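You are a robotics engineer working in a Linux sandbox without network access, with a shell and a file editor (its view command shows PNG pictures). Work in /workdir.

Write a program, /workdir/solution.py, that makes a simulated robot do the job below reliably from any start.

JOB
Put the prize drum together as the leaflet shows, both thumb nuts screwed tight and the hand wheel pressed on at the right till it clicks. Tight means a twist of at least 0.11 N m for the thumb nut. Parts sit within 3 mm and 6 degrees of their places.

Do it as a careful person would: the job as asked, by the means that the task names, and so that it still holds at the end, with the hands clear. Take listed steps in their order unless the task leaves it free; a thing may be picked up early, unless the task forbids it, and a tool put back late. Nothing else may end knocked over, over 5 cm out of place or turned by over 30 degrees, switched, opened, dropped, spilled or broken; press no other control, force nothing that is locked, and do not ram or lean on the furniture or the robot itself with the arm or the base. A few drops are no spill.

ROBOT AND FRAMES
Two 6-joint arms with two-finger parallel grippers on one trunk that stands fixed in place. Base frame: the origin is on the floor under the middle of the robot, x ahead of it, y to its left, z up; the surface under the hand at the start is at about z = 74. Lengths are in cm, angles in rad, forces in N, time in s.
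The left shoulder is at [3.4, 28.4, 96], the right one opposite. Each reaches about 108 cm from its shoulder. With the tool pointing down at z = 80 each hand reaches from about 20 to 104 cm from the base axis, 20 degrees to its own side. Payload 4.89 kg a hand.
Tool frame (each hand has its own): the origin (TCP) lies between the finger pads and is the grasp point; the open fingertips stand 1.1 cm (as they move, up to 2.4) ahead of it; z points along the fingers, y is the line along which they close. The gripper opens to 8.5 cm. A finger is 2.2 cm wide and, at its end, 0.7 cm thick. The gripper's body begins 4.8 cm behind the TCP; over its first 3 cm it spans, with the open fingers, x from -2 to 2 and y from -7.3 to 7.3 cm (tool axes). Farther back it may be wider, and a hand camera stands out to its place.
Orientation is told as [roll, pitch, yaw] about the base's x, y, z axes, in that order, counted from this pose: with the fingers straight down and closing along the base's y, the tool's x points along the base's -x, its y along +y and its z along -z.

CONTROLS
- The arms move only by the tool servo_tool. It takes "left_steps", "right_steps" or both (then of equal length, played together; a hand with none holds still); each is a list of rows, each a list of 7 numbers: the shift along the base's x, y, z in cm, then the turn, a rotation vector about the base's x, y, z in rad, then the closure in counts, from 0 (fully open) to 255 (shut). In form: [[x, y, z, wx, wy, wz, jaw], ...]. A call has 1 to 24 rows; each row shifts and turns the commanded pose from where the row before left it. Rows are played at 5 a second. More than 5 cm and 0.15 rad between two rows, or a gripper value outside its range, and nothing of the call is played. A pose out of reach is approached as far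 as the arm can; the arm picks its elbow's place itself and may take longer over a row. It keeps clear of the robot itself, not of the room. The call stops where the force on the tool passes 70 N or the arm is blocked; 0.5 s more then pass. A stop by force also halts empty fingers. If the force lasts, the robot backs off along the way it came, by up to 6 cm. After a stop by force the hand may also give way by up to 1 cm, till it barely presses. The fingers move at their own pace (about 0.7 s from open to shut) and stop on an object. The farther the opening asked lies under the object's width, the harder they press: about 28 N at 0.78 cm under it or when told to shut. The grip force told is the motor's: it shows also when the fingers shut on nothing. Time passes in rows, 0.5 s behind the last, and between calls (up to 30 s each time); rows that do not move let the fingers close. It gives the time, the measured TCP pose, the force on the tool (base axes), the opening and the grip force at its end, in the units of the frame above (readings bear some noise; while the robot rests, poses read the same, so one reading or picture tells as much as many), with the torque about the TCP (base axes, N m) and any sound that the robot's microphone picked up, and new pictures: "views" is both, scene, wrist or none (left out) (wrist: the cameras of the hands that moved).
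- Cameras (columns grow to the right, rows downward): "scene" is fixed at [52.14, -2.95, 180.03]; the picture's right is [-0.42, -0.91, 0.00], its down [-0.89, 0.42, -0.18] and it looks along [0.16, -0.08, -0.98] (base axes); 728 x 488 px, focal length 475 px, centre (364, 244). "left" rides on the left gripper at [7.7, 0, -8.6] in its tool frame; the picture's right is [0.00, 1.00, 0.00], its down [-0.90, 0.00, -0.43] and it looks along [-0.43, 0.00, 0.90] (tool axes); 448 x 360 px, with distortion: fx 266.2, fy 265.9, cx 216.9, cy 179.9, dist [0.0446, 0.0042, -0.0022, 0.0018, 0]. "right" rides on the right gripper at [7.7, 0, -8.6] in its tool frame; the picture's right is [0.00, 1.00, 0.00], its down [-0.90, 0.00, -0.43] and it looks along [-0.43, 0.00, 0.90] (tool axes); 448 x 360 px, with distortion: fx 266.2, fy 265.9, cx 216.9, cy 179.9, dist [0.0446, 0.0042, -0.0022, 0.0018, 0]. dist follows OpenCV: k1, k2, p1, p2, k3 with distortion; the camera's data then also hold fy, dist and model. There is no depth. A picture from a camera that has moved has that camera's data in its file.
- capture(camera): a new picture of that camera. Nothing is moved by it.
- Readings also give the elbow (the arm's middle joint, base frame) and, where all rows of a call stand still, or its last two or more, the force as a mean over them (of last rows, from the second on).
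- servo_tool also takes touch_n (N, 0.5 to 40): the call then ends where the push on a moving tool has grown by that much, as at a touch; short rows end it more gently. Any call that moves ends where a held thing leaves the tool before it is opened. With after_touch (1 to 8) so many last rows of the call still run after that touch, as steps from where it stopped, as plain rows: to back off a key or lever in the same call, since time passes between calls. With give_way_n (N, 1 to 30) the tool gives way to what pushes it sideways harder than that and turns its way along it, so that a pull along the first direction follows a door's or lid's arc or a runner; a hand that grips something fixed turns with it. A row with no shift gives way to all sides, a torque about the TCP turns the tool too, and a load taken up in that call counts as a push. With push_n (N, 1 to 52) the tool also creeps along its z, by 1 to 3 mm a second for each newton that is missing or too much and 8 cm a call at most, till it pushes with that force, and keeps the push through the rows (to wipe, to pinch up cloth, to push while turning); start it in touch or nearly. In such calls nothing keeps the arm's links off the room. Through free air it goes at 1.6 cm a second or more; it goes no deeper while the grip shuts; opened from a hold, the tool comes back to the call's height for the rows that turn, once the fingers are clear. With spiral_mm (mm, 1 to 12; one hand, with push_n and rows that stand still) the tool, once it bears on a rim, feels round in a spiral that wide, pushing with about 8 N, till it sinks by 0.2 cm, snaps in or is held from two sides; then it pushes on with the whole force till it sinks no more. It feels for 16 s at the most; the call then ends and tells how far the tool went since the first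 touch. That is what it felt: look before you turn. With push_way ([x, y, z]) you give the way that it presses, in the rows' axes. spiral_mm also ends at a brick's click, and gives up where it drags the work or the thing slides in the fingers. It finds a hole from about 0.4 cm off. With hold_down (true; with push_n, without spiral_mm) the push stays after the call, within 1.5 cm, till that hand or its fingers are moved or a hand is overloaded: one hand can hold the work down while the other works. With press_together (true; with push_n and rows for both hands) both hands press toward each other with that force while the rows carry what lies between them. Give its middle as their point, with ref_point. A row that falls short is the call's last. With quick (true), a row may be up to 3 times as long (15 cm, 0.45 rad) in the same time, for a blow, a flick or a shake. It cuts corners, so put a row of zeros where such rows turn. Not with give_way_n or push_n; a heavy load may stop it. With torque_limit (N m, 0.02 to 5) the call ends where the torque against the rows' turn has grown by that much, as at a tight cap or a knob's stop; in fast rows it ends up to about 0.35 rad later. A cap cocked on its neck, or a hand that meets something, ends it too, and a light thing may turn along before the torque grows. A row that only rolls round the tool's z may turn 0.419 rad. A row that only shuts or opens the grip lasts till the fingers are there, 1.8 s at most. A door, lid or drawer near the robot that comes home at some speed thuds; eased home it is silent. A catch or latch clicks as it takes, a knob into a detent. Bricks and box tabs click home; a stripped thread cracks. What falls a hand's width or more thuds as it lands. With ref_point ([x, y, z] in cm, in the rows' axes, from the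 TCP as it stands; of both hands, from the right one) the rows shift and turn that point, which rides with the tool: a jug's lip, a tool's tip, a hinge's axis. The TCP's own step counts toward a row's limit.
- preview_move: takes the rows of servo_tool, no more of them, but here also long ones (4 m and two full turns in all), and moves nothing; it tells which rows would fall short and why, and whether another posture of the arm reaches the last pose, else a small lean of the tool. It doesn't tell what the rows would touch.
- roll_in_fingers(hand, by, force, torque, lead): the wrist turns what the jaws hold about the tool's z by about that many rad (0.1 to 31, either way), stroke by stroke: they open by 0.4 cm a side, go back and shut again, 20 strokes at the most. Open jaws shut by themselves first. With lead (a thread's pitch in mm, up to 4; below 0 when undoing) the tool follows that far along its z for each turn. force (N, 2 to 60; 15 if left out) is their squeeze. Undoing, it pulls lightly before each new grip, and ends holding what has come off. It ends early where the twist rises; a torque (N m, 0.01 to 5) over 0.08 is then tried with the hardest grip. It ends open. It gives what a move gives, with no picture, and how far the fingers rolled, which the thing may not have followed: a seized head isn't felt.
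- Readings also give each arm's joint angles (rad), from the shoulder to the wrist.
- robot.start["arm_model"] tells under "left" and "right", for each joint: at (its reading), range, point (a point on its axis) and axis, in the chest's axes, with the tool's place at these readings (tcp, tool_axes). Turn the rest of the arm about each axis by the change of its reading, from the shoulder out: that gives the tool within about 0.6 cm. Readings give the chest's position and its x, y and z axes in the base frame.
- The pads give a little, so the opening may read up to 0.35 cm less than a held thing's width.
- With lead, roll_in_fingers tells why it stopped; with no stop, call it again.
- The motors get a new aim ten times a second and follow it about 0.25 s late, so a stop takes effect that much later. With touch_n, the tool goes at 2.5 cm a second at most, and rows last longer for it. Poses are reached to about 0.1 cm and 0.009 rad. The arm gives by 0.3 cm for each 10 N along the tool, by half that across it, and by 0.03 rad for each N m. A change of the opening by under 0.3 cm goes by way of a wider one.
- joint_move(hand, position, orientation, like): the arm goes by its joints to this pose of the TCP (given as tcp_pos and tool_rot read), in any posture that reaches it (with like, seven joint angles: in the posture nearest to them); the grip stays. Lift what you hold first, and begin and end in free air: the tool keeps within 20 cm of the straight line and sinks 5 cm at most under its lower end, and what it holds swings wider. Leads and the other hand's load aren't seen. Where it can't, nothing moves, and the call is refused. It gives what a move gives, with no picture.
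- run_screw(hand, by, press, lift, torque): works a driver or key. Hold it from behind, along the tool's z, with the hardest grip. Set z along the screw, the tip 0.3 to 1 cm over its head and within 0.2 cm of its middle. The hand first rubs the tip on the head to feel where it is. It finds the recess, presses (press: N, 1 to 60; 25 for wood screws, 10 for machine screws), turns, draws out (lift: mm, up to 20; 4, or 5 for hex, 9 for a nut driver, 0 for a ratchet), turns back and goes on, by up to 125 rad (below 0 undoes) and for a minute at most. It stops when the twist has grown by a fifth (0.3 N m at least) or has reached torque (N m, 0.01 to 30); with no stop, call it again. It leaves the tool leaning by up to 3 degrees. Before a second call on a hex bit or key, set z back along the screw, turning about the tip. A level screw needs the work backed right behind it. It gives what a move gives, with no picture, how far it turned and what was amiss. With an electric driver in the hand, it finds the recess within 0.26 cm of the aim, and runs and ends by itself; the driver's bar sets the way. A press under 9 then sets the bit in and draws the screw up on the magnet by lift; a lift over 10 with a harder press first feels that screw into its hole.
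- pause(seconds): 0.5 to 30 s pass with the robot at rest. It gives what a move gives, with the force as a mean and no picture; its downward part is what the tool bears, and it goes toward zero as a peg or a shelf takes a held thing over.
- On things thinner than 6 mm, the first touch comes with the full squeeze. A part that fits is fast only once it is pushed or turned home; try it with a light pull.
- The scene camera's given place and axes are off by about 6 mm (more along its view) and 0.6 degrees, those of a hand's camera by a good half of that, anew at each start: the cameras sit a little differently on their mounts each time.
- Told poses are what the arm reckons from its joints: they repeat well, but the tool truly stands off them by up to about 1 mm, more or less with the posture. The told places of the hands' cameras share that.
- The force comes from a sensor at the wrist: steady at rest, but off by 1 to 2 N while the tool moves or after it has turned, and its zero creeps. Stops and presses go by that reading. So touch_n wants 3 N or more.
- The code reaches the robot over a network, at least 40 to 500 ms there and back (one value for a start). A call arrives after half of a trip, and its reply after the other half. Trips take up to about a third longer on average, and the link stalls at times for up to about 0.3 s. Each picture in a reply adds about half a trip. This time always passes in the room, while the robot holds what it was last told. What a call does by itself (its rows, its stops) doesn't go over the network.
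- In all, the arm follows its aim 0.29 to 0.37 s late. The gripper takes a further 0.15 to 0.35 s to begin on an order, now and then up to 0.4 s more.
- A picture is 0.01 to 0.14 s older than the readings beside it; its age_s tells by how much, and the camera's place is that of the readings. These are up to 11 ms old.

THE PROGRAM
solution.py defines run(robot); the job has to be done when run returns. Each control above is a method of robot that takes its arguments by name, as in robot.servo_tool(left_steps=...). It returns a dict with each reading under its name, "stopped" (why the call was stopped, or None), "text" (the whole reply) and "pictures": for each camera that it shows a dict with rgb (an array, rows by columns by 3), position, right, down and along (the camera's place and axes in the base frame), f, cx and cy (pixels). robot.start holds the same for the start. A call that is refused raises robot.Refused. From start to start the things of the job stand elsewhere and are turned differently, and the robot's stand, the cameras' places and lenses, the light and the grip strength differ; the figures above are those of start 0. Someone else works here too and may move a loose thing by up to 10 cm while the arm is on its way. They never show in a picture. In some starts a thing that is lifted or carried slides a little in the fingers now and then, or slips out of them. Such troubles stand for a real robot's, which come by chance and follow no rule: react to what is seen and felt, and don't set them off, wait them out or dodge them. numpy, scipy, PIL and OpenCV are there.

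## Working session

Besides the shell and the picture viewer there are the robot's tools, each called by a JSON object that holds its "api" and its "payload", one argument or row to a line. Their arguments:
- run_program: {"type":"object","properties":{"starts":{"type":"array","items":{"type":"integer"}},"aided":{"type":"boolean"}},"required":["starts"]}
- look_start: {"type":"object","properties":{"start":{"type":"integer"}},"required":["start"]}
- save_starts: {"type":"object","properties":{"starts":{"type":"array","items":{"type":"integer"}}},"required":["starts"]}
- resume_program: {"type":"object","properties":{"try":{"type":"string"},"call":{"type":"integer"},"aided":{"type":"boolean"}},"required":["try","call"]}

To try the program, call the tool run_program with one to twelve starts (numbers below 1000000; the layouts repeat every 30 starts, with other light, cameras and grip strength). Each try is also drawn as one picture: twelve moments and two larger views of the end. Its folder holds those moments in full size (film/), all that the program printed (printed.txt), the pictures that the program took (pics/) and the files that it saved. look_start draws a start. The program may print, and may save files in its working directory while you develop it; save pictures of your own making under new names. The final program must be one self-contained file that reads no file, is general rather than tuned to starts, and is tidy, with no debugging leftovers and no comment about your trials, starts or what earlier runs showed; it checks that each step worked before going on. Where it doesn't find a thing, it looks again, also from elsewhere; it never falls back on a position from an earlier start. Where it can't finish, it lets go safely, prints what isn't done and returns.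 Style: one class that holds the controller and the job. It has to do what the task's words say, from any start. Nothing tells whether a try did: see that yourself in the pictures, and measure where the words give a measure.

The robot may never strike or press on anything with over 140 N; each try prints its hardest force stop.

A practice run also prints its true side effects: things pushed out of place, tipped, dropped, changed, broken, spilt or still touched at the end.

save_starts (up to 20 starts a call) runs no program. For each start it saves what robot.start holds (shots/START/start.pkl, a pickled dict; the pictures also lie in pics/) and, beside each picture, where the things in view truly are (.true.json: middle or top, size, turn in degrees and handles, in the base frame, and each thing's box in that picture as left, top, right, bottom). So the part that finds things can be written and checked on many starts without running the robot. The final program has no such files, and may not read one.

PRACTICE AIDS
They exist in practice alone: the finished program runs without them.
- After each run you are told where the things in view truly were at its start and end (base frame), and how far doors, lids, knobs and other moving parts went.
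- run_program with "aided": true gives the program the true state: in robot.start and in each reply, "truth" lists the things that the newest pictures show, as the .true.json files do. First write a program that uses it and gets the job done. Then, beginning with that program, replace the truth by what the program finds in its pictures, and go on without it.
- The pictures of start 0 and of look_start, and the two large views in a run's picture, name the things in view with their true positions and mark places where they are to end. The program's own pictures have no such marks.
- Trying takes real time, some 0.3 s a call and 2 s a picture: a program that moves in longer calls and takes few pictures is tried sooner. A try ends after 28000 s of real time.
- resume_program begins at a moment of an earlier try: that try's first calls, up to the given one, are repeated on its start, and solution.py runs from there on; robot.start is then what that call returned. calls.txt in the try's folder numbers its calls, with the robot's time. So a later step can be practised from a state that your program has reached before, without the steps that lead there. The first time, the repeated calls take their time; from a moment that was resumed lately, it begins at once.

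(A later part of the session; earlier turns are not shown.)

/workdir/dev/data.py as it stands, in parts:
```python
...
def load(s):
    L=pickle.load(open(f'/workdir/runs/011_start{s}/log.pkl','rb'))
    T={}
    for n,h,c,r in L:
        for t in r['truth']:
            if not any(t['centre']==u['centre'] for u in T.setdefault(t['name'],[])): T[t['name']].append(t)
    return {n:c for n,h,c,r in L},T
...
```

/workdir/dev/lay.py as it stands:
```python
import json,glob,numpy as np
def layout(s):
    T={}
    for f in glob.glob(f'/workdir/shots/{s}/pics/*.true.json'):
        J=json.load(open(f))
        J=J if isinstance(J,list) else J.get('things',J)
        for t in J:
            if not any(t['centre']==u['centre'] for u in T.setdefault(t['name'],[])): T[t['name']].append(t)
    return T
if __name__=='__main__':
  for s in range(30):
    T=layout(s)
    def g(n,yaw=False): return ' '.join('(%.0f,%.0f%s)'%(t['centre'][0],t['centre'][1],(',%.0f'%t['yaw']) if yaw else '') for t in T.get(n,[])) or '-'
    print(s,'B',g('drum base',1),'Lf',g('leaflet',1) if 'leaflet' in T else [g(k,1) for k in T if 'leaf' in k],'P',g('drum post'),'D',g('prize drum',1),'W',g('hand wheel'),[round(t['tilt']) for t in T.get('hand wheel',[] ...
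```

```bash
cd /workdir; python dev/lay.py; cat start0/pics/000_left.json; echo; cat start0/pics/000_scene.json; echo; cat shots/0/pics/*scene*.true.json | head -120; ls runs; ls runs/006_start7
```

```text
0 B (73,-17,-54) Lf [] P (71,7) (80,6) D (81,-48,152) W (61,-52) [57] N (85,21) (78,11) d (70,22)
1 B (73,-10,-87) Lf [] P (61,20) (70,20) D (68,-37,152) W (60,-31) [0] N (63,31) (60,26) d (70,7)
2 B (64,-17,93) Lf ['(99,-15,-89)'] P (65,13) (74,13) D (70,-47,139) W (51,-44) [0] N (73,24) (64,28) d (47,1)
3 B (69,-16,101) Lf [] P (62,12) (72,12) D (72,-44,163) W (51,-34) [0] N (81,9) (69,7) d (49,0)
4 B (53,-4,17) Lf ['(89,-10,-78)'] P (54,19) (63,18) D (61,-41,164) W (48,-21) [0] N (49,24) (47,32) d (56,33)
5 B (65,-12,-135) Lf ['(97,-12,-83)'] P (64,14) (73,13) D (70,-45,143) W (63,-36) [0] N (76,17) (63,30) d (58,18)
6 B (67,-11,142) Lf ['(99,-12,-80)'] P (62,16) (71,14) D (69,-44,153) W (62,-28) [0] N (76,26) (67,28) d (56,22)
7 B (62,-3,-88) Lf ['(89,-5,-74)'] P (50,19) (58,19) D (60,-42,142) W (50,-20) [0] N (59,29) (51,33) d (42,18)
8 B (62,-8,164) Lf [] P (64,23) (73,22) D (70,-34,154) W (48,-24) [0] N (70,33) (59,39) d (79,1)
9 B (65,-11,157) Lf ['(96,-10,-88)'] P (65,14) (74,15) D (72,-48,153) W (54,-30) [57] N (77,20) (69,4) d (61,24)
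10 B (72,-18,-15) Lf [] P (66,15) (75,14) D (77,-45,151) W (63,-54) [0] N (78,27) (66,27) d (60,-2)
11 B (69,-9,97) Lf ['(94,-6,-86)'] P (57,17) (66,17) D (67,-38,158) W (49,-14) [0] N (70,21) (59,21) d (47,-1)
12 B (73,-13,-73) Lf [] P (72,12) (81,14) D (79,-43,143) W (66,-44) [0] N (103,27) (78,19) d (91,8)
13 B (66,-13,102) Lf ['(97,-12,-96)'] P (65,11) (74,10) D (70,-46,156) W (51,-49) [0] N (77,22) (70,25) d (61,25)
14 B (67,-11,-82) Lf ['(105,-16,-91)'] P (66,14) (75,13) D (73,-45,156) W (79,-28) [0] N (74,18) (62,30) d (84,19)
15 B (73,-12,67) Lf ['(98,-12,-90)'] P (61,11) (70,12) D (71,-47,147) W (60,-51) [0] N (69,17) (63,16) d (81,26)
16 B (75,-5,17) Lf [] P (69,19) (78,19) D (78,-41,153) W (81,-23) [0] N (82,26) (78,14) d (64,30)
17 B (78,-6,-25) Lf [] P (68,18) (77,18) D (73,-39,149) W (67,-24) [0] N (86,25) (72,32) d (58,0)
18 B (75,-23,-176) Lf [] P (70,8) (80,8) D (78,-51,147) W (64,-54) [0] N (80,-5) (64,8) d (61,-6)
19 B (83,-5,-104) Lf [] P (70,26) (79,25) D (80,-36,153) W (65,-39) [0] N (94,13) (81,40) d (63,-9)
20 B (71,-9,21) Lf [] P (62,13) (71,12) D (71,-45,140) W (57,-34) [0] N (74,21) (62,26) d (54,9)
21 B (61,-16,118) Lf [] P (65,14) (74,14) D (70,-44,154) W (49,-37) [0] N (65,18) (57,15) d (59,4)
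22 B (56,-6,-16) Lf ['(95,-6,-97)'] P (60,18) (69,21) D (65,-36,144) W (52,-43) [0] N (68,33) (59,29) d (53,25)
23 B (82,-18,-84) Lf [] P (72,5) (81,7) D (79,-46,168) W (61,-51) [0] N (88,15) (70,20) d (66,-11)
24 B (78,-11,152) Lf ['(104,-8,-93)'] P (65,21) (74,20) D (77,-41,152) W (60,-22) [0] N (86,28) (69,34) d (59,-14)
25 B (72,-11,89) Lf [] P (70,12) (78,12) D (75,-48,148) W (57,-19) [0] N (71,20) (64,9) d (56,-6)
26 B (74,-17,-85) Lf ['(98,-14,-95)'] P (63,14) (72,15) D (69,-45,144) W (55,-40) [0] N (66,28) (52,27) d (58,-3)
27 B (63,-12,-152) Lf [] P (60,12) (69,11) D (69,-48,144) W (51,-39) [0] N (79,12) (68,27) d (54,26)
28 B (60,-2,-25) Lf ['(91,-1,-97)'] P (56,21) (66,21) D (67,-32,153) W (46,-30) [0] N (70,24) (64,34) d (51,36)
29 B (66,-11,-5) Lf [] P (60,14) (69,12) D (70,-44,174) W (56,-39) [0] N (73,25) (59,21) d (63,28)
{"position": [44.89, 19.41, 116.36], "right": [-0.0, 1.0, 0.0011], "down": [0.9027, -0.0005, 0.4304], "along": [0.4304, 0.0009, -0.9027], "f": 266.2, "cx": 216.9, "cy": 179.9, "fy": 265.9, "dist": [0.0446, 0.0042, -0.0022, 0.0018, 0], "model": "radial", "age_s": 0.042}
{"position": [52.14, -2.95, 180.03], "right": [-0.4245, -0.9055, 0.0], "down": [-0.8907, 0.4175, -0.18], "along": [0.163, -0.0764, -0.9837], "f": 474.8, "cx": 364.0, "cy": 244.0, "age_s": 0.073}
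{"time_s": 0.0, "things": [{"name": "drum base", "centre": [72.6, -17.1, 75.4], "size": [20.0, 17.0, 2.8], "yaw": -54.0, "tilt": 0, "foot_top_z": [74.0, 76.8], "box": [327, 170, 432, 280]}, {"name": "drum post", "centre": [70.9, 6.9, 80.9], "size": [1.6, 2.2, 12.3], "yaw": -4.0, "tilt": 0, "foot_top_z": [74.8, 87.1], "box": [273, 264, 292, 281]}, {"name": "drum post", "centre": [79.9, 6.4, 80.9], "size": [1.6, 2.2, 12.3], "yaw": -4.0, "tilt": 0, "foot_top_z": [74.8, 87.1], "box": [258, 224, 278, 244]}, {"name": "prize drum", "centre": [81.4, -48.2, 79.6], "size": [9.6, 9.6, 18.6], "yaw": 152.0, "tilt": 90, "foot_top_z": [74.8, 84.4], "box": [449, 106, 522, 147]}, {"name": "catch dish", "centre": [69.6, 22.0, 75.9], "size": [5.4, 5.3, 2.3], "yaw": 26.0, "tilt": 0, "foot_top_z": [74.8, 77.1], "box": [212, 297, 237, 322]}, {"name": "thumb nut", "centre": [84.8, 21.4, 75.7], "size": [2.7, 2.7, 1.9], "yaw": -3.0, "tilt": 0, "foot_top_z": [74.8, 76.7], "box": [196, 241, 210, 254]}, {"name": "thumb nut", "centre": [78.4, 10.7, 75.7], "size": [2.7, 2.7, 1.9], "yaw": -26.0, "tilt": 0, "foot_top_z": [74.8, 76.7], "box": [251, 246, 265, 259]}, {"name": "hand wheel", "centre": [61.1, -52.3, 75.6], "size": [4.2, 4.2, 2.9], "yaw": 105.0, "tilt": 57, "foot_top_z": [72.8, 78.5]}, {"name": "drum wheel tray", "centre": [76.9, -47.5, 74.7], "size": [25.0, 26.0, 1.4], "yaw": -92.0, "tilt": 0, "foot_top_z": [74.0, 75.4], "box": [416, 89, 560, 226]}, {"name": "drum post tray", "centre": [73.7, 12.3, 75.2], "size": [25.0, 26.0, 2.4], "yaw": -94.0, "tilt": 0, "foot_top_z": [74.0, 76.4], "box": [189, 203, 333, 351]}]}003_start2
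004_start1
005_start7
006_start7
007_start7
008_start7
009_start7
010_start7
011_start0
011_start11
011_start22
011_start4
011_start5
011_start9
012_start31
012_start32
012_start33
012_start36
012_start37
012_start38
012_start39
012_start40
012_start42
012_start43
012_start44
012_start45
calls.txt
film
film.png
log.pkl
pics
printed.txt
solution.py
x_held.png
x_post.png
x_pre.png
```

View /workdir/start0/pics/000_scene.png

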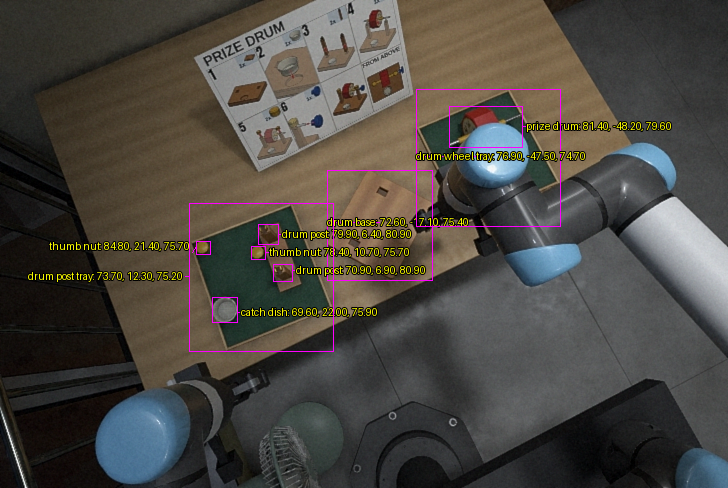

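```bash
cd /workdir; python - <<'E'
import pickle,numpy as np
np.set_printoptions(suppress=True,linewidth=200,precision=3)
r=pickle.load(open('shots/0/start.pkl','rb'))
print([k for k in r])
for h in('left','right'):
    m=r['arm_model'][h]
    print(h,{k:v for k,v in m.items() if k!='joints'})
    for j in m['joints']: print('  ',j)
for s in range(0,30):
    r=pickle.load(open(f'shots/{s}/start.pkl','rb'))
    print(s,[r[k] for k in r if 'chest' in k and 'pos' in k],r['left_tcp_pos'],r['right_tcp_pos'],r['left_tool_rot'],r['arm_model']['right']['joints'][0]['point']) if s%4==0 else 0
E
cat runs/010_start7/printed.txt | cut -c1-260 | head -40; cat runs/006_start7/printed.txt | cut -c1-220| tail -32
```

```text
['stopped', 'text', 't', 'left_tcp_pos', 'left_tool_rot', 'left_contact_force', 'left_ft_torque', 'left_gripper_width', 'left_grasp_force', 'left_joint angles', 'left_elbow', 'right_tcp_pos', 'right_tool_rot', 'right_contact_force', 'right_ft_torque', 'right_gripper_width', 'right_grasp_force', 'right_joint angles', 'right_elbow', 'chest position', 'chest axes', 'pictures', 'arm_model']
left {'at': [0.18919, 0.03124, 0.0, 1.7085, 1.74097, 1.57045, 0.18919], 'range': [[-2.96706, 2.96706], [-1.65806, 1.95477], [0.0, 0.0], [0.03491, 2.86234], [-1.15192, 4.76475], [-2.96706, 2.96706], [-3.05433, 3.05433]], 'point': [[6.0, 42.0, 0.0], [3.41, 28.45, 0.0], [3.41, 28.45, 0.0], [7.18, 41.06, 42.48], [45.13, 33.8, 35.88], [42.74, 21.32, 35.88], [52.57, 19.44, 25.89]], 'axis': [[0.0, 0.0, -1.0], [0.188, 0.9822, 0.0], [0.0, 0.0, 0.0], [0.188, 0.9822, 0.0], [-0.188, -0.9822, 0.0], [0.9822, -0.188, 0.0011], [-0.001, 0.0005, 1.0]], 'slides': [False, False, False, False, False, False, False], 'tcp': [52.59, 19.43, 11.69], 'tool_axes': [[-1.0, 0.0, -0.001], [0.0, 1.0, -0.0005], [0.001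, -0.0005, -1.0]]}
    [64.7, -3.6, 85.3] [65.1, -13.9, 85.3] 10.3 [-0.5, -0.5, 0.0]
back l t 419.6 [64.53, 6.38, 86.58] [0.004, 0.002, -1.545] F [-0.3, 2.2, -0.3] M [-0.05, -0.06, 0.01] w 0.0 17.1 ['stopped in row 12 (left hand): the force on the tool changed by as much as was asked; the commanded pose now l']
    [64.8, -4.0, 85.3] [65.1, -13.9, 85.3] 9.9 [-0.3, 2.2, -0.3]
in r t 421.7 [65.05, -15.2, 85.81] [0.009, 1.048, -1.536] F [-3.3, 1.3, 0.8] M [-0.28, -0.18, -0.34] w 4.12 26.9 []
    [64.8, -4.0, 85.3] [65.0, -13.7, 85.3] 9.7 [-1.0, 2.3, -0.4]
in r t 423.8 [65.07, -15.03, 85.81] [0.009, 1.048, -1.534] F [-3.1, 0.6, 0.8] M [-0.28, -0.14, -0.33] w 4.12 26.6 []
    [64.8, -4.0, 85.3] [65.1, -13.5, 85.3] 9.5 [-0.6, 2.3, -0.5]
   >> servo_tool ['heard: snap']
in r t 425.9 [65.08, -14.83, 85.84] [0.007, 1.047, -1.532] F [-4.0, -1.5, 1.3] M [-0.27, -0.15, -0.16] w 4.12 26.7 ['heard: snap']
    [64.8, -4.0, 85.3] [65.1, -13.3, 85.3] 9.3 [-0.5, 4.2, -0.1]
in r t 428.0 [65.06, -14.79, 85.84] [0.01, 1.045, -1.531] F [-3.9, -3.8, 0.9] M [-0.29, -0.14, -0.18] w 4.12 27.0 []
    [64.8, -3.9, 85.3] [65.1, -13.2, 85.3] 9.3 [-0.2, 5.6, 0.1]
in r t 430.2 [65.08, -14.68, 85.82] [0.009, 1.045, -1.529] F [-4.0, -6.1, 0.5] M [-0.3, -0.12, -0.05] w 4.12 26.9 []
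    [64.8, -3.8, 85.3] [65.1, -13.2, 85.3] 9.4 [0.1, 7.5, -0.4]
in r t 432.4 [65.14, -14.58, 85.85] [0.01, 1.044, -1.529] F [-4.5, -8.4, 0.6] M [-0.33, -0.17, -0.16] w 4.12 26.7 []
    [64.8, -3.7, 85.3] [65.1, -13.1, 85.3] 9.4 [-0.2, 9.8, 0.3]
in r t 434.6 [65.11, -14.5, 85.88] [0.01, 1.044, -1.53] F [-3.8, -11.0, 1.0] M [-0.42, -0.17, -0.16] w 4.12 26.8 []
    [64.8, -3.6, 85.3] [65.1, -13.0, 85.4] 9.4 [0.1, 11.8, 0.4]
in r t 436.7 [65.18, -14.39, 85.83] [0.009, 1.044, -1.534] F [-3.5, -14.3, 1.1] M [-0.33, -0.17, -0.21] w 4.12 26.8 []
    [64.8, -3.5, 85.3] [65.1, -12.9, 85.4] 9.4 [-0.5, 14.1, 0.3]
in r t 438.9 [65.17, -14.3, 85.9] [0.011, 1.041, -1.534] F [-3.2, -16.9, 0.7] M [-0.35, -0.17, -0.27] w 4.12 26.9 []
    [64.9, -3.5, 85.3] [65.2, -12.8, 85.4] 9.3 [-1.4, 16.5, 1.1]
in r t 441.0 [65.22, -14.22, 85.85] [0.012, 1.041, -1.534] F [-3.2, -18.4, 0.6] M [-0.34, -0.19, -0.33] w 4.12 27.1 []
    [64.9, -3.4, 85.3] [65.2, -12.7, 85.4] 9.3 [-1.7, 18.3, 0.5]
off l t 444.1 [64.48, 8.33, 86.59] [0.004, 0.0, -1.544] F [-0.6, 0.3, -0.1] M [-0.02, -0.11, 0.0] w 0.0 19.9 []
pull r t 445.6 [65.17, -13.9, 85.84] [0.009, 1.046, -1.534] F [-3.1, -1.3, 0.6] M [-0.37, -0.15, -0.33] w 4.12 26.5 []
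    [64.8, -3.1, 85.3] [65.2, -12.4, 85.3] 9.3 [-0.8, 0.1, -0.3]
pull r t 447.7 [65.14, -14.21, 85.82] [0.007, 1.045, -1.538] F [-3.1, 0.9, 0.7] M [-0.41, -0.15, -0.33] w 4.12 26.8 []
    [64.8, -3.4, 85.3] [65.1, -12.8, 85.3] 9.4 [-0.7, 0.2, -0.2]
pull r t 449.8 [65.16, -14.57, 85.8] [0.009, 1.045, -1.534] F [-3.4, 2.3, 2.0] M [-0.33, -0.13, -0.32] w 4.12 26.7 []
    [64.8, -3.8, 85.3] [65.1, -13.1, 85.3] 9.3 [-0.5, 0.4, -1.0]
pull r t 452.0 [65.14, -14.9, 85.82] [0.009, 1.047, -1.536] F [-3.7, 3.3, 2.1] M [-0.32, -0.15, -0.31] w 4.12 26.4 []
    [64.8, -4.1, 85.3] [65.1, -13.5, 85.3] 9.4 [-1.0, 0.4, -0.9]
   >> servo_tool ['heard: pop']
pull r t 454.2 [65.21, -15.43, 85.79] [0.007, 1.047, -1.538] F [-3.3, 1.4, 0.7] M [-0.29, -0.15, -0.36] w 4.12 26.6 ['heard: pop']
    [64.8, -3.6, 85.3] [65.2, -14.0, 85.3] 10.4 [-0.8, 0.6, -0.7]
pull r t 456.3 [65.19, -15.84, 85.8] [0.009, 1.047, -1.534] F [-3.4, 1.2, 1.2] M [-0.32, -0.16, -0.35] w 4.12 26.8 []
    [64.8, -3.6, 85.3] [65.2, -14.4, 85.3] 10.8 [-0.4, 0.3, -0.6]
grip r t 388.9 [49.91, -20.39, 77.03] [-0.002, -0.523, 0.0] F [0.2, 0.2, -1.7] M [-0.03, -0.08, 0.0] w 4.12 26.5 []
  TRUTH [('hand wheel', [50.4, -20.4, 87.5], -9.0, 1)]
 r t 398.9 [65.11, -16.54, 85.79] [0.009, 1.047, -1.536] F [-3.8, 1.4, 1.3] M [-0.35, -0.21, -0.41] w 4.12 26.6 []
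  TRUTH [('hand wheel', [65.1, -15.0, 85.3], -179.0, 90)]
in r t 401.7 [65.05, -16.27, 85.78] [0.009, 1.047, -1.536] F [-3.4, 0.8, 1.3] M [-0.29, -0.16, -0.34] w 4.12 26.7 []
[('drum b', [61.7, -2.6, 75.4], -88.0, 0), ('hand w', [65.1, -14.7, 85.3], -179.0, 90)]
in r t 403.9 [65.11, -15.97, 85.82] [0.009, 1.047, -1.534] F [-3.3, 0.6, 1.1] M [-0.25, -0.16, -0.37] w 4.12 26.4 []
[('drum b', [61.7, -2.6, 75.4], -88.0, 0), ('hand w', [65.1, -14.4, 85.3], -179.0, 90)]
in r t 406.0 [65.14, -15.67, 85.81] [0.009, 1.047, -1.536] F [-3.4, 0.6, 0.7] M [-0.24, -0.17, -0.36] w 4.12 26.3 []
[('drum b', [61.7, -2.6, 75.4], -88.0, 0), ('hand w', [65.2, -14.1, 85.3], -179.0, 90)]
in r t 408.1 [65.07, -15.4, 85.79] [0.009, 1.047, -1.536] F [-3.5, 0.6, 0.9] M [-0.24, -0.18, -0.36] w 4.12 26.9 []
[('drum b', [61.7, -2.6, 75.4], -88.0, 0), ('hand w', [65.1, -13.9, 85.3], -179.0, 90)]
in r t 410.2 [65.12, -15.05, 85.81] [0.01, 1.047, -1.534] F [-3.2, 1.0, 0.7] M [-0.25, -0.17, -0.33] w 4.12 26.7 []
[('drum b', [61.7, -2.6, 75.4], -88.0, 0), ('hand w', [65.1, -13.5, 85.3], -179.0, 90)]
in r t 412.4 [65.15, -14.76, 85.82] [0.009, 1.047, -1.536] F [-3.3, 1.1, 0.8] M [-0.26, -0.17, -0.32] w 4.12 26.5 []
[('drum b', [61.7, -2.6, 75.4], -88.0, 0), ('hand w', [65.2, -13.2, 85.3], -179.0, 90)]
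in r t 414.6 [65.07, -14.48, 85.81] [0.007, 1.047, -1.536] F [-3.2, 0.5, 0.9] M [-0.29, -0.15, -0.32] w 4.12 26.8 []
[('drum b', [61.7, -2.6, 75.4], -88.0, 0), ('hand w', [65.1, -13.0, 85.3], -179.0, 90)]
in r t 416.6 [65.11, -14.23, 85.83] [0.009, 1.046, -1.536] F [-3.2, -0.6, 1.1] M [-0.31, -0.15, -0.33] w 4.12 26.3 []
[('drum b', [61.7, -2.6, 75.4], -88.0, 0), ('hand w', [65.1, -12.7, 85.3], -179.0, 90)]Traceback (most recent call last):
  File "<stdin>", line 8, in <module>
KeyError: 'joints'
```

```bash
cd /workdir; sed -n '/^def run/,$p' runs/006_start7/solution.py | cut -c1-220; echo ------; cat runs/006_start7/printed.txt | cut -c1-330| head -60
```

```text
def run(robot):
    b=B(robot); b.last=robot.pause(seconds=0.5)
    def f(n): return b.truth(n,False)
    by=-88.4; Rb=Rz(np.radians(by))
    def L(x,y,z): return np.array([61.7,-2.6,74.])+Rb@[x,y,z]
    h='right'
    w=np.array([50.4,-20.4,76.25]); R=Ry(np.radians(-30))@R0
    b.go(h,w-R[:,2]*10,R); b.go(h,w-R[:,2]*1.0,R,v=2); b.go(h,w-R[:,2]*1.0,R,v=2); b.grip(h,255)
    p,Rm=b.pose(h); off=Rm.T@(w-p)
    b.go(h,p+[0,0,12]); b.snap(h,'held'); b.truth('hand wheel')
    R=Rz(np.radians(by))@Ry(np.radians(60))@R0
    ax=np.array([64.7,-2.5,85.3]); u=Rb[:,0]
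    def at(x): return ax+u*(x+2.25)-R@off
    b.go(h,at(16)+[0,0,4],R); b.go(h,at(11),R); b.go(h,at(11),R); b.say(h); b.snap(h,'pre'); b.truth('hand wheel')
    for i in range(8):
        b.rows(h,[-u*0.15]*2,'in'); print([ (t['name'][:6],t['centre'],t['yaw'],t['tilt']) for t in b.truth(None,False) if t['name'] in('hand wheel','drum base')])
    b.snap(h,'post')
    pickle.dump(b.log,open('log.pkl','wb'))
------
grip r t 388.9 [49.91, -20.39, 77.03] [-0.002, -0.523, 0.0] F [0.2, 0.2, -1.7] M [-0.03, -0.08, 0.0] w 4.12 26.5 []
  TRUTH [('hand wheel', [50.4, -20.4, 87.5], -9.0, 1)]
 r t 398.9 [65.11, -16.54, 85.79] [0.009, 1.047, -1.536] F [-3.8, 1.4, 1.3] M [-0.35, -0.21, -0.41] w 4.12 26.6 []
  TRUTH [('hand wheel', [65.1, -15.0, 85.3], -179.0, 90)]
in r t 401.7 [65.05, -16.27, 85.78] [0.009, 1.047, -1.536] F [-3.4, 0.8, 1.3] M [-0.29, -0.16, -0.34] w 4.12 26.7 []
[('drum b', [61.7, -2.6, 75.4], -88.0, 0), ('hand w', [65.1, -14.7, 85.3], -179.0, 90)]
in r t 403.9 [65.11, -15.97, 85.82] [0.009, 1.047, -1.534] F [-3.3, 0.6, 1.1] M [-0.25, -0.16, -0.37] w 4.12 26.4 []
[('drum b', [61.7, -2.6, 75.4], -88.0, 0), ('hand w', [65.1, -14.4, 85.3], -179.0, 90)]
in r t 406.0 [65.14, -15.67, 85.81] [0.009, 1.047, -1.536] F [-3.4, 0.6, 0.7] M [-0.24, -0.17, -0.36] w 4.12 26.3 []
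[('drum b', [61.7, -2.6, 75.4], -88.0, 0), ('hand w', [65.2, -14.1, 85.3], -179.0, 90)]
in r t 408.1 [65.07, -15.4, 85.79] [0.009, 1.047, -1.536] F [-3.5, 0.6, 0.9] M [-0.24, -0.18, -0.36] w 4.12 26.9 []
[('drum b', [61.7, -2.6, 75.4], -88.0, 0), ('hand w', [65.1, -13.9, 85.3], -179.0, 90)]
in r t 410.2 [65.12, -15.05, 85.81] [0.01, 1.047, -1.534] F [-3.2, 1.0, 0.7] M [-0.25, -0.17, -0.33] w 4.12 26.7 []
[('drum b', [61.7, -2.6, 75.4], -88.0, 0), ('hand w', [65.1, -13.5, 85.3], -179.0, 90)]
in r t 412.4 [65.15, -14.76, 85.82] [0.009, 1.047, -1.536] F [-3.3, 1.1, 0.8] M [-0.26, -0.17, -0.32] w 4.12 26.5 []
[('drum b', [61.7, -2.6, 75.4], -88.0, 0), ('hand w', [65.2, -13.2, 85.3], -179.0, 90)]
in r t 414.6 [65.07, -14.48, 85.81] [0.007, 1.047, -1.536] F [-3.2, 0.5, 0.9] M [-0.29, -0.15, -0.32] w 4.12 26.8 []
[('drum b', [61.7, -2.6, 75.4], -88.0, 0), ('hand w', [65.1, -13.0, 85.3], -179.0, 90)]
in r t 416.6 [65.11, -14.23, 85.83] [0.009, 1.046, -1.536] F [-3.2, -0.6, 1.1] M [-0.31, -0.15, -0.33] w 4.12 26.3 []
[('drum b', [61.7, -2.6, 75.4], -88.0, 0), ('hand w', [65.1, -12.7, 85.3], -179.0, 90)]
```

```bash
cd /workdir; sed -n '/^def run/,$p' runs/005_start7/solution.py | cut -c1-220; echo ------; grep -v TRUTH runs/005_start7/printed.txt | cut -c1-420| tail -22; head -5 runs/005_start7/calls.txt
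```

```text
def run(robot):
    b=B(robot)
    T=robot.start['truth']
    def f(n): return [t for t in T if t['name']==n]
    base=f('drum base')[0]; by=base['yaw']; Rb=Rz(np.radians(by))
    def L(x,y,z): return np.array(base['centre'][:2]+[74.])+Rb@[x,y,z]
    b.go('right',[50,-45,105],R0)
    h='left'
    c=np.array(f('catch dish')[0]['centre'])
    b.go(h,[c[0],c[1],95],D(0)); b.go(h,c+[0,0,6],D(0))
    b.go(h,c+[0,0,2.0],v=2)
    b.grip(h,120)
    b.go(h,c+[0,0,18]); 
    b.go(h,L(0,-5,20)); b.go(h,L(0,-5,6.4))
    b.rows(h,[[0,0,-0.2]]*10,'down',touch_n=4); b.truth('catch dish')
    b.grip(h,60); b.rows(h,[[0,0,4]]*5)
    for k,sx in enumerate((1,-1)):
        t=f('drum post')[k]; p=np.array(t['centre']); p[2]=74.8+10.5
        b.go(h,p+[0,0,12],D(t['yaw']),jaw=100); b.go(h,p,v=2)
        b.grip(h,255); b.go(h,p+[0,0,5],v=2)
        q=L(6.85*sx,3.1,2.8+10.5)
        b.go(h,p+[0,0,15]); b.go(h,q+[0,0,13],D(by)); b.go(h,q+[0,0,0.5])
        b.rows(h,[[0,0,-0.2]]*20,'down',touch_n=4)
        b.rows(h,[[0,0,0]]*5,'push',push_n=10,spiral_mm=4); b.truth('drum post')
        b.grip(h,100); b.rows(h,[[0,0,4]]*3)
    b.go(h,[50,35,105],R0)
    h='right'
    t=f('prize drum')[0]; a=t['yaw']-244; ax=Rz(np.radians(a))[:,0]; c=np.array(t['centre'])-1.15*ax
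    b.go(h,c+[0,0,15],D(a+90)); b.go(h,c+[0,0,3.4],v=2); b.say(h); b.grip(h,255)
    b.go(h,c+[0,0,20]); b.last=robot.pause(seconds=1); b.say(h,'lifted'); b.snap(h,'drumheld')
    b.go(h,L(0,3.1,24),D(by+90)); b.go(h,L(0,3.1,13.1+0.4+3.4+0.6)); b.snap(h,'drumabove'); b.truth('prize drum')
    b.rows(h,[[0,0,-0.2]]*20,'down',touch_n=4); b.truth('prize drum');b.snap(h,'drumin')
    b.grip(h,40); b.rows(h,[[0,0,4]]*3); b.truth(); b.snap(h,'drumdone')
    b.go(h,[50,-35,105],R0)
    h='left'
    for k,sx in enumerate((1,-1)):
        t=f('thumb nut')[k]; p=np.array(t['centre']); p[2]=74.8+2.7
        b.go(h,p+[0,0,22],D(0),jaw=100); b.go(h,p+[0,0,4]); b.go(h,p,v=2)
        b.grip(h,255); b.go(h,p+[0,0,20]); b.snap(h,f'nutheld{k}')
        q=L(6.85*sx,3.1,13.1+2.7)
        b.go(h,q+[0,0,8],D(0)); b.go(h,q+[0,0,0.5]); b.snap(h,f'nutabove{k}')
        b.rows(h,[[0,0,-0.2]]*20,'down',touch_n=4); b.truth('thumb nut')
        b.rows(h,[[0,0,0]]*5,'push',push_n=6); b.truth('thumb nut')
        for i in range(3):
            b.last=robot.roll_in_fingers(hand=h,by=12,force=20,torque=0.15,lead=1.5); b.say(h,'roll'); b.truth('thumb nut')
        b.jaw[h]=100; b.rows(h,[[0,0,0]]); b.rows(h,[[0,0,4]]*3)
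    b.go(h,[50,35,105],R0); b.truth()
    pickle.dump(b.log,open('log.pkl','wb'))
------
 r t 103.8 [60.48, -40.92, 82.91] [0.002, 0.002, -0.211] F [-0.8, 0.9, 0.2] M [-0.13, -0.12, 0.02] w 8.51 0.0 []
grip r t 106.4 [60.49, -40.93, 82.94] [0.002, 0.002, -0.211] F [-0.8, 0.5, 0.8] M [-0.1, -0.13, 0.0] w 5.0 26.5 []
lifted r t 110.5 [60.54, -40.91, 99.61] [0.002, 0.002, -0.211] F [-0.9, 0.3, -1.6] M [-0.03, -0.16, 0.0] w 5.0 25.1 []
down r t 121.2 [64.87, -2.51, 88.66] [0.002, 0.003, 0.035] F [-0.4, 0.1, 0.6] M [-0.02, -0.02, -0.01] w 5.0 25.8 ['stopped in row 17 (right hand): the force on the tool changed by as much as was asked; the commanded pose now ']
grip r t 124.2 [64.87, -2.5, 88.66] [0.002, 0.003, 0.035] F [-0.3, 0.0, -0.1] M [-0.03, -0.07, 0.01] w 7.24 0.1 []
 r t 125.9 [64.84, -2.52, 100.67] [0.002, 0.002, 0.035] F [-0.1, -0.3, -0.4] M [0.04, -0.03, 0.0] w 7.24 0.0 []
grip l t 137.2 [58.88, 29.38, 77.49] [-0.001, -0.001, -0.001] F [0.3, -2.1, -2.5] M [0.2, 0.02, -0.09] w 2.68 26.9 []
down l t 147.6 [65.06, -9.35, 89.66] [0.002, 0.0, -0.002] F [0.1, 0.7, 0.3] M [-0.1, 0.05, 0.0] w 2.68 27.2 ['stopped in row 6 (left hand): the force on the tool changed by as much as was asked; the commanded pose now li']
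push l t 150.3 [65.02, -9.28, 89.18] [0.0, -0.001, -0.002] F [0.9, 0.2, -2.1] M [-0.12, 0.04, -0.01] w 2.68 26.6 []
roll l t 194.4 [65.01, -9.27, 88.99] [0.009, -0.011, -2.569] F [0.2, 2.7, 4.1] M [-0.3, 0.08, 0.14] w 4.05 0.1 ['fingers rolled: 12.008', 'strokes: 5']
roll l t 232.4 [65.0, -9.3, 88.86] [0.0, -0.016, -2.112] F [0.0, 2.8, 2.9] M [-0.31, 0.02, 0.13] w 4.05 0.0 ['fingers rolled: 6.021', 'strokes: 4', 'stopped: the twist at the wrist rose to the torque asked for']
roll l t 246.1 [64.98, -9.3, 88.85] [0.0, -0.016, -2.234] F [-0.8, 2.5, 3.9] M [-0.27, -0.11, 0.12] w 4.01 0.0 ['fingers rolled: 0.017', 'strokes: 2', 'stopped: the twist at the wrist rose to the torque asked for']
 l t 248.7 [64.98, -9.3, 88.85] [0.0, -0.016, -2.234] F [-0.7, 2.4, 4.1] M [-0.26, -0.09, 0.12] w 5.21 0.0 []
 l t 250.3 [64.98, -9.28, 100.83] [0.0, -0.016, -2.234] F [0.0, 2.3, 3.4] M [-0.24, 0.02, 0.11] w 5.21 0.0 []
grip l t 260.8 [50.87, 33.02, 77.48] [0.0, -0.003, 0.002] F [0.3, 1.0, 0.3] M [-0.13, 0.03, 0.01] w 2.64 26.4 []
down l t 271.3 [64.55, 4.3, 89.2] [-0.002, 0.002, 0.002] F [-0.5, -0.6, 0.3] M [0.03, -0.08, 0.0] w 2.68 26.8 ['stopped in row 8 (left hand): the force on the tool changed by as much as was asked; the commanded pose now li']
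push l t 274.1 [64.58, 4.36, 89.17] [-0.005, 0.0, 0.001] F [-0.7, -1.7, 4.3] M [-0.06, -0.04, -0.02] w 2.68 26.5 []
roll l t 318.1 [64.58, 4.28, 88.97] [-0.012, -0.009, -2.57] F [0.0, 2.0, 3.6] M [-0.21, 0.01, 0.12] w 4.08 0.1 ['fingers rolled: 12.008', 'strokes: 5']
roll l t 356.0 [64.66, 4.21, 88.87] [-0.009, 0.002, -2.054] F [-0.3, 1.6, 3.3] M [-0.16, -0.02, 0.1] w 4.08 0.1 ['fingers rolled: 5.847', 'strokes: 4', 'stopped: the twist at the wrist rose to the torque asked for']
roll l t 369.6 [64.62, 4.22, 88.87] [-0.009, 0.0, -2.127] F [-0.1, 1.1, 4.0] M [-0.07, 0.0, 0.1] w 4.01 0.1 ['fingers rolled: 0.017', 'strokes: 2', 'stopped: the twist at the wrist rose to the torque asked for']
 l t 372.3 [64.62, 4.22, 88.87] [-0.009, 0.0, -2.127] F [0.2, 1.6, 3.8] M [-0.15, 0.04, 0.1] w 5.21 0.2 []
 l t 374.0 [64.61, 4.22, 100.84] [-0.009, 0.002, -2.127] F [0.4, 1.4, 3.4] M [-0.11, 0.08, 0.11] w 5.21 0.1 []
1 2.9 s servo_tool
2 5.5 s servo_tool
3 7.5 s servo_tool
4 9.1 s servo_tool
5 11.6 s servo_tool
```

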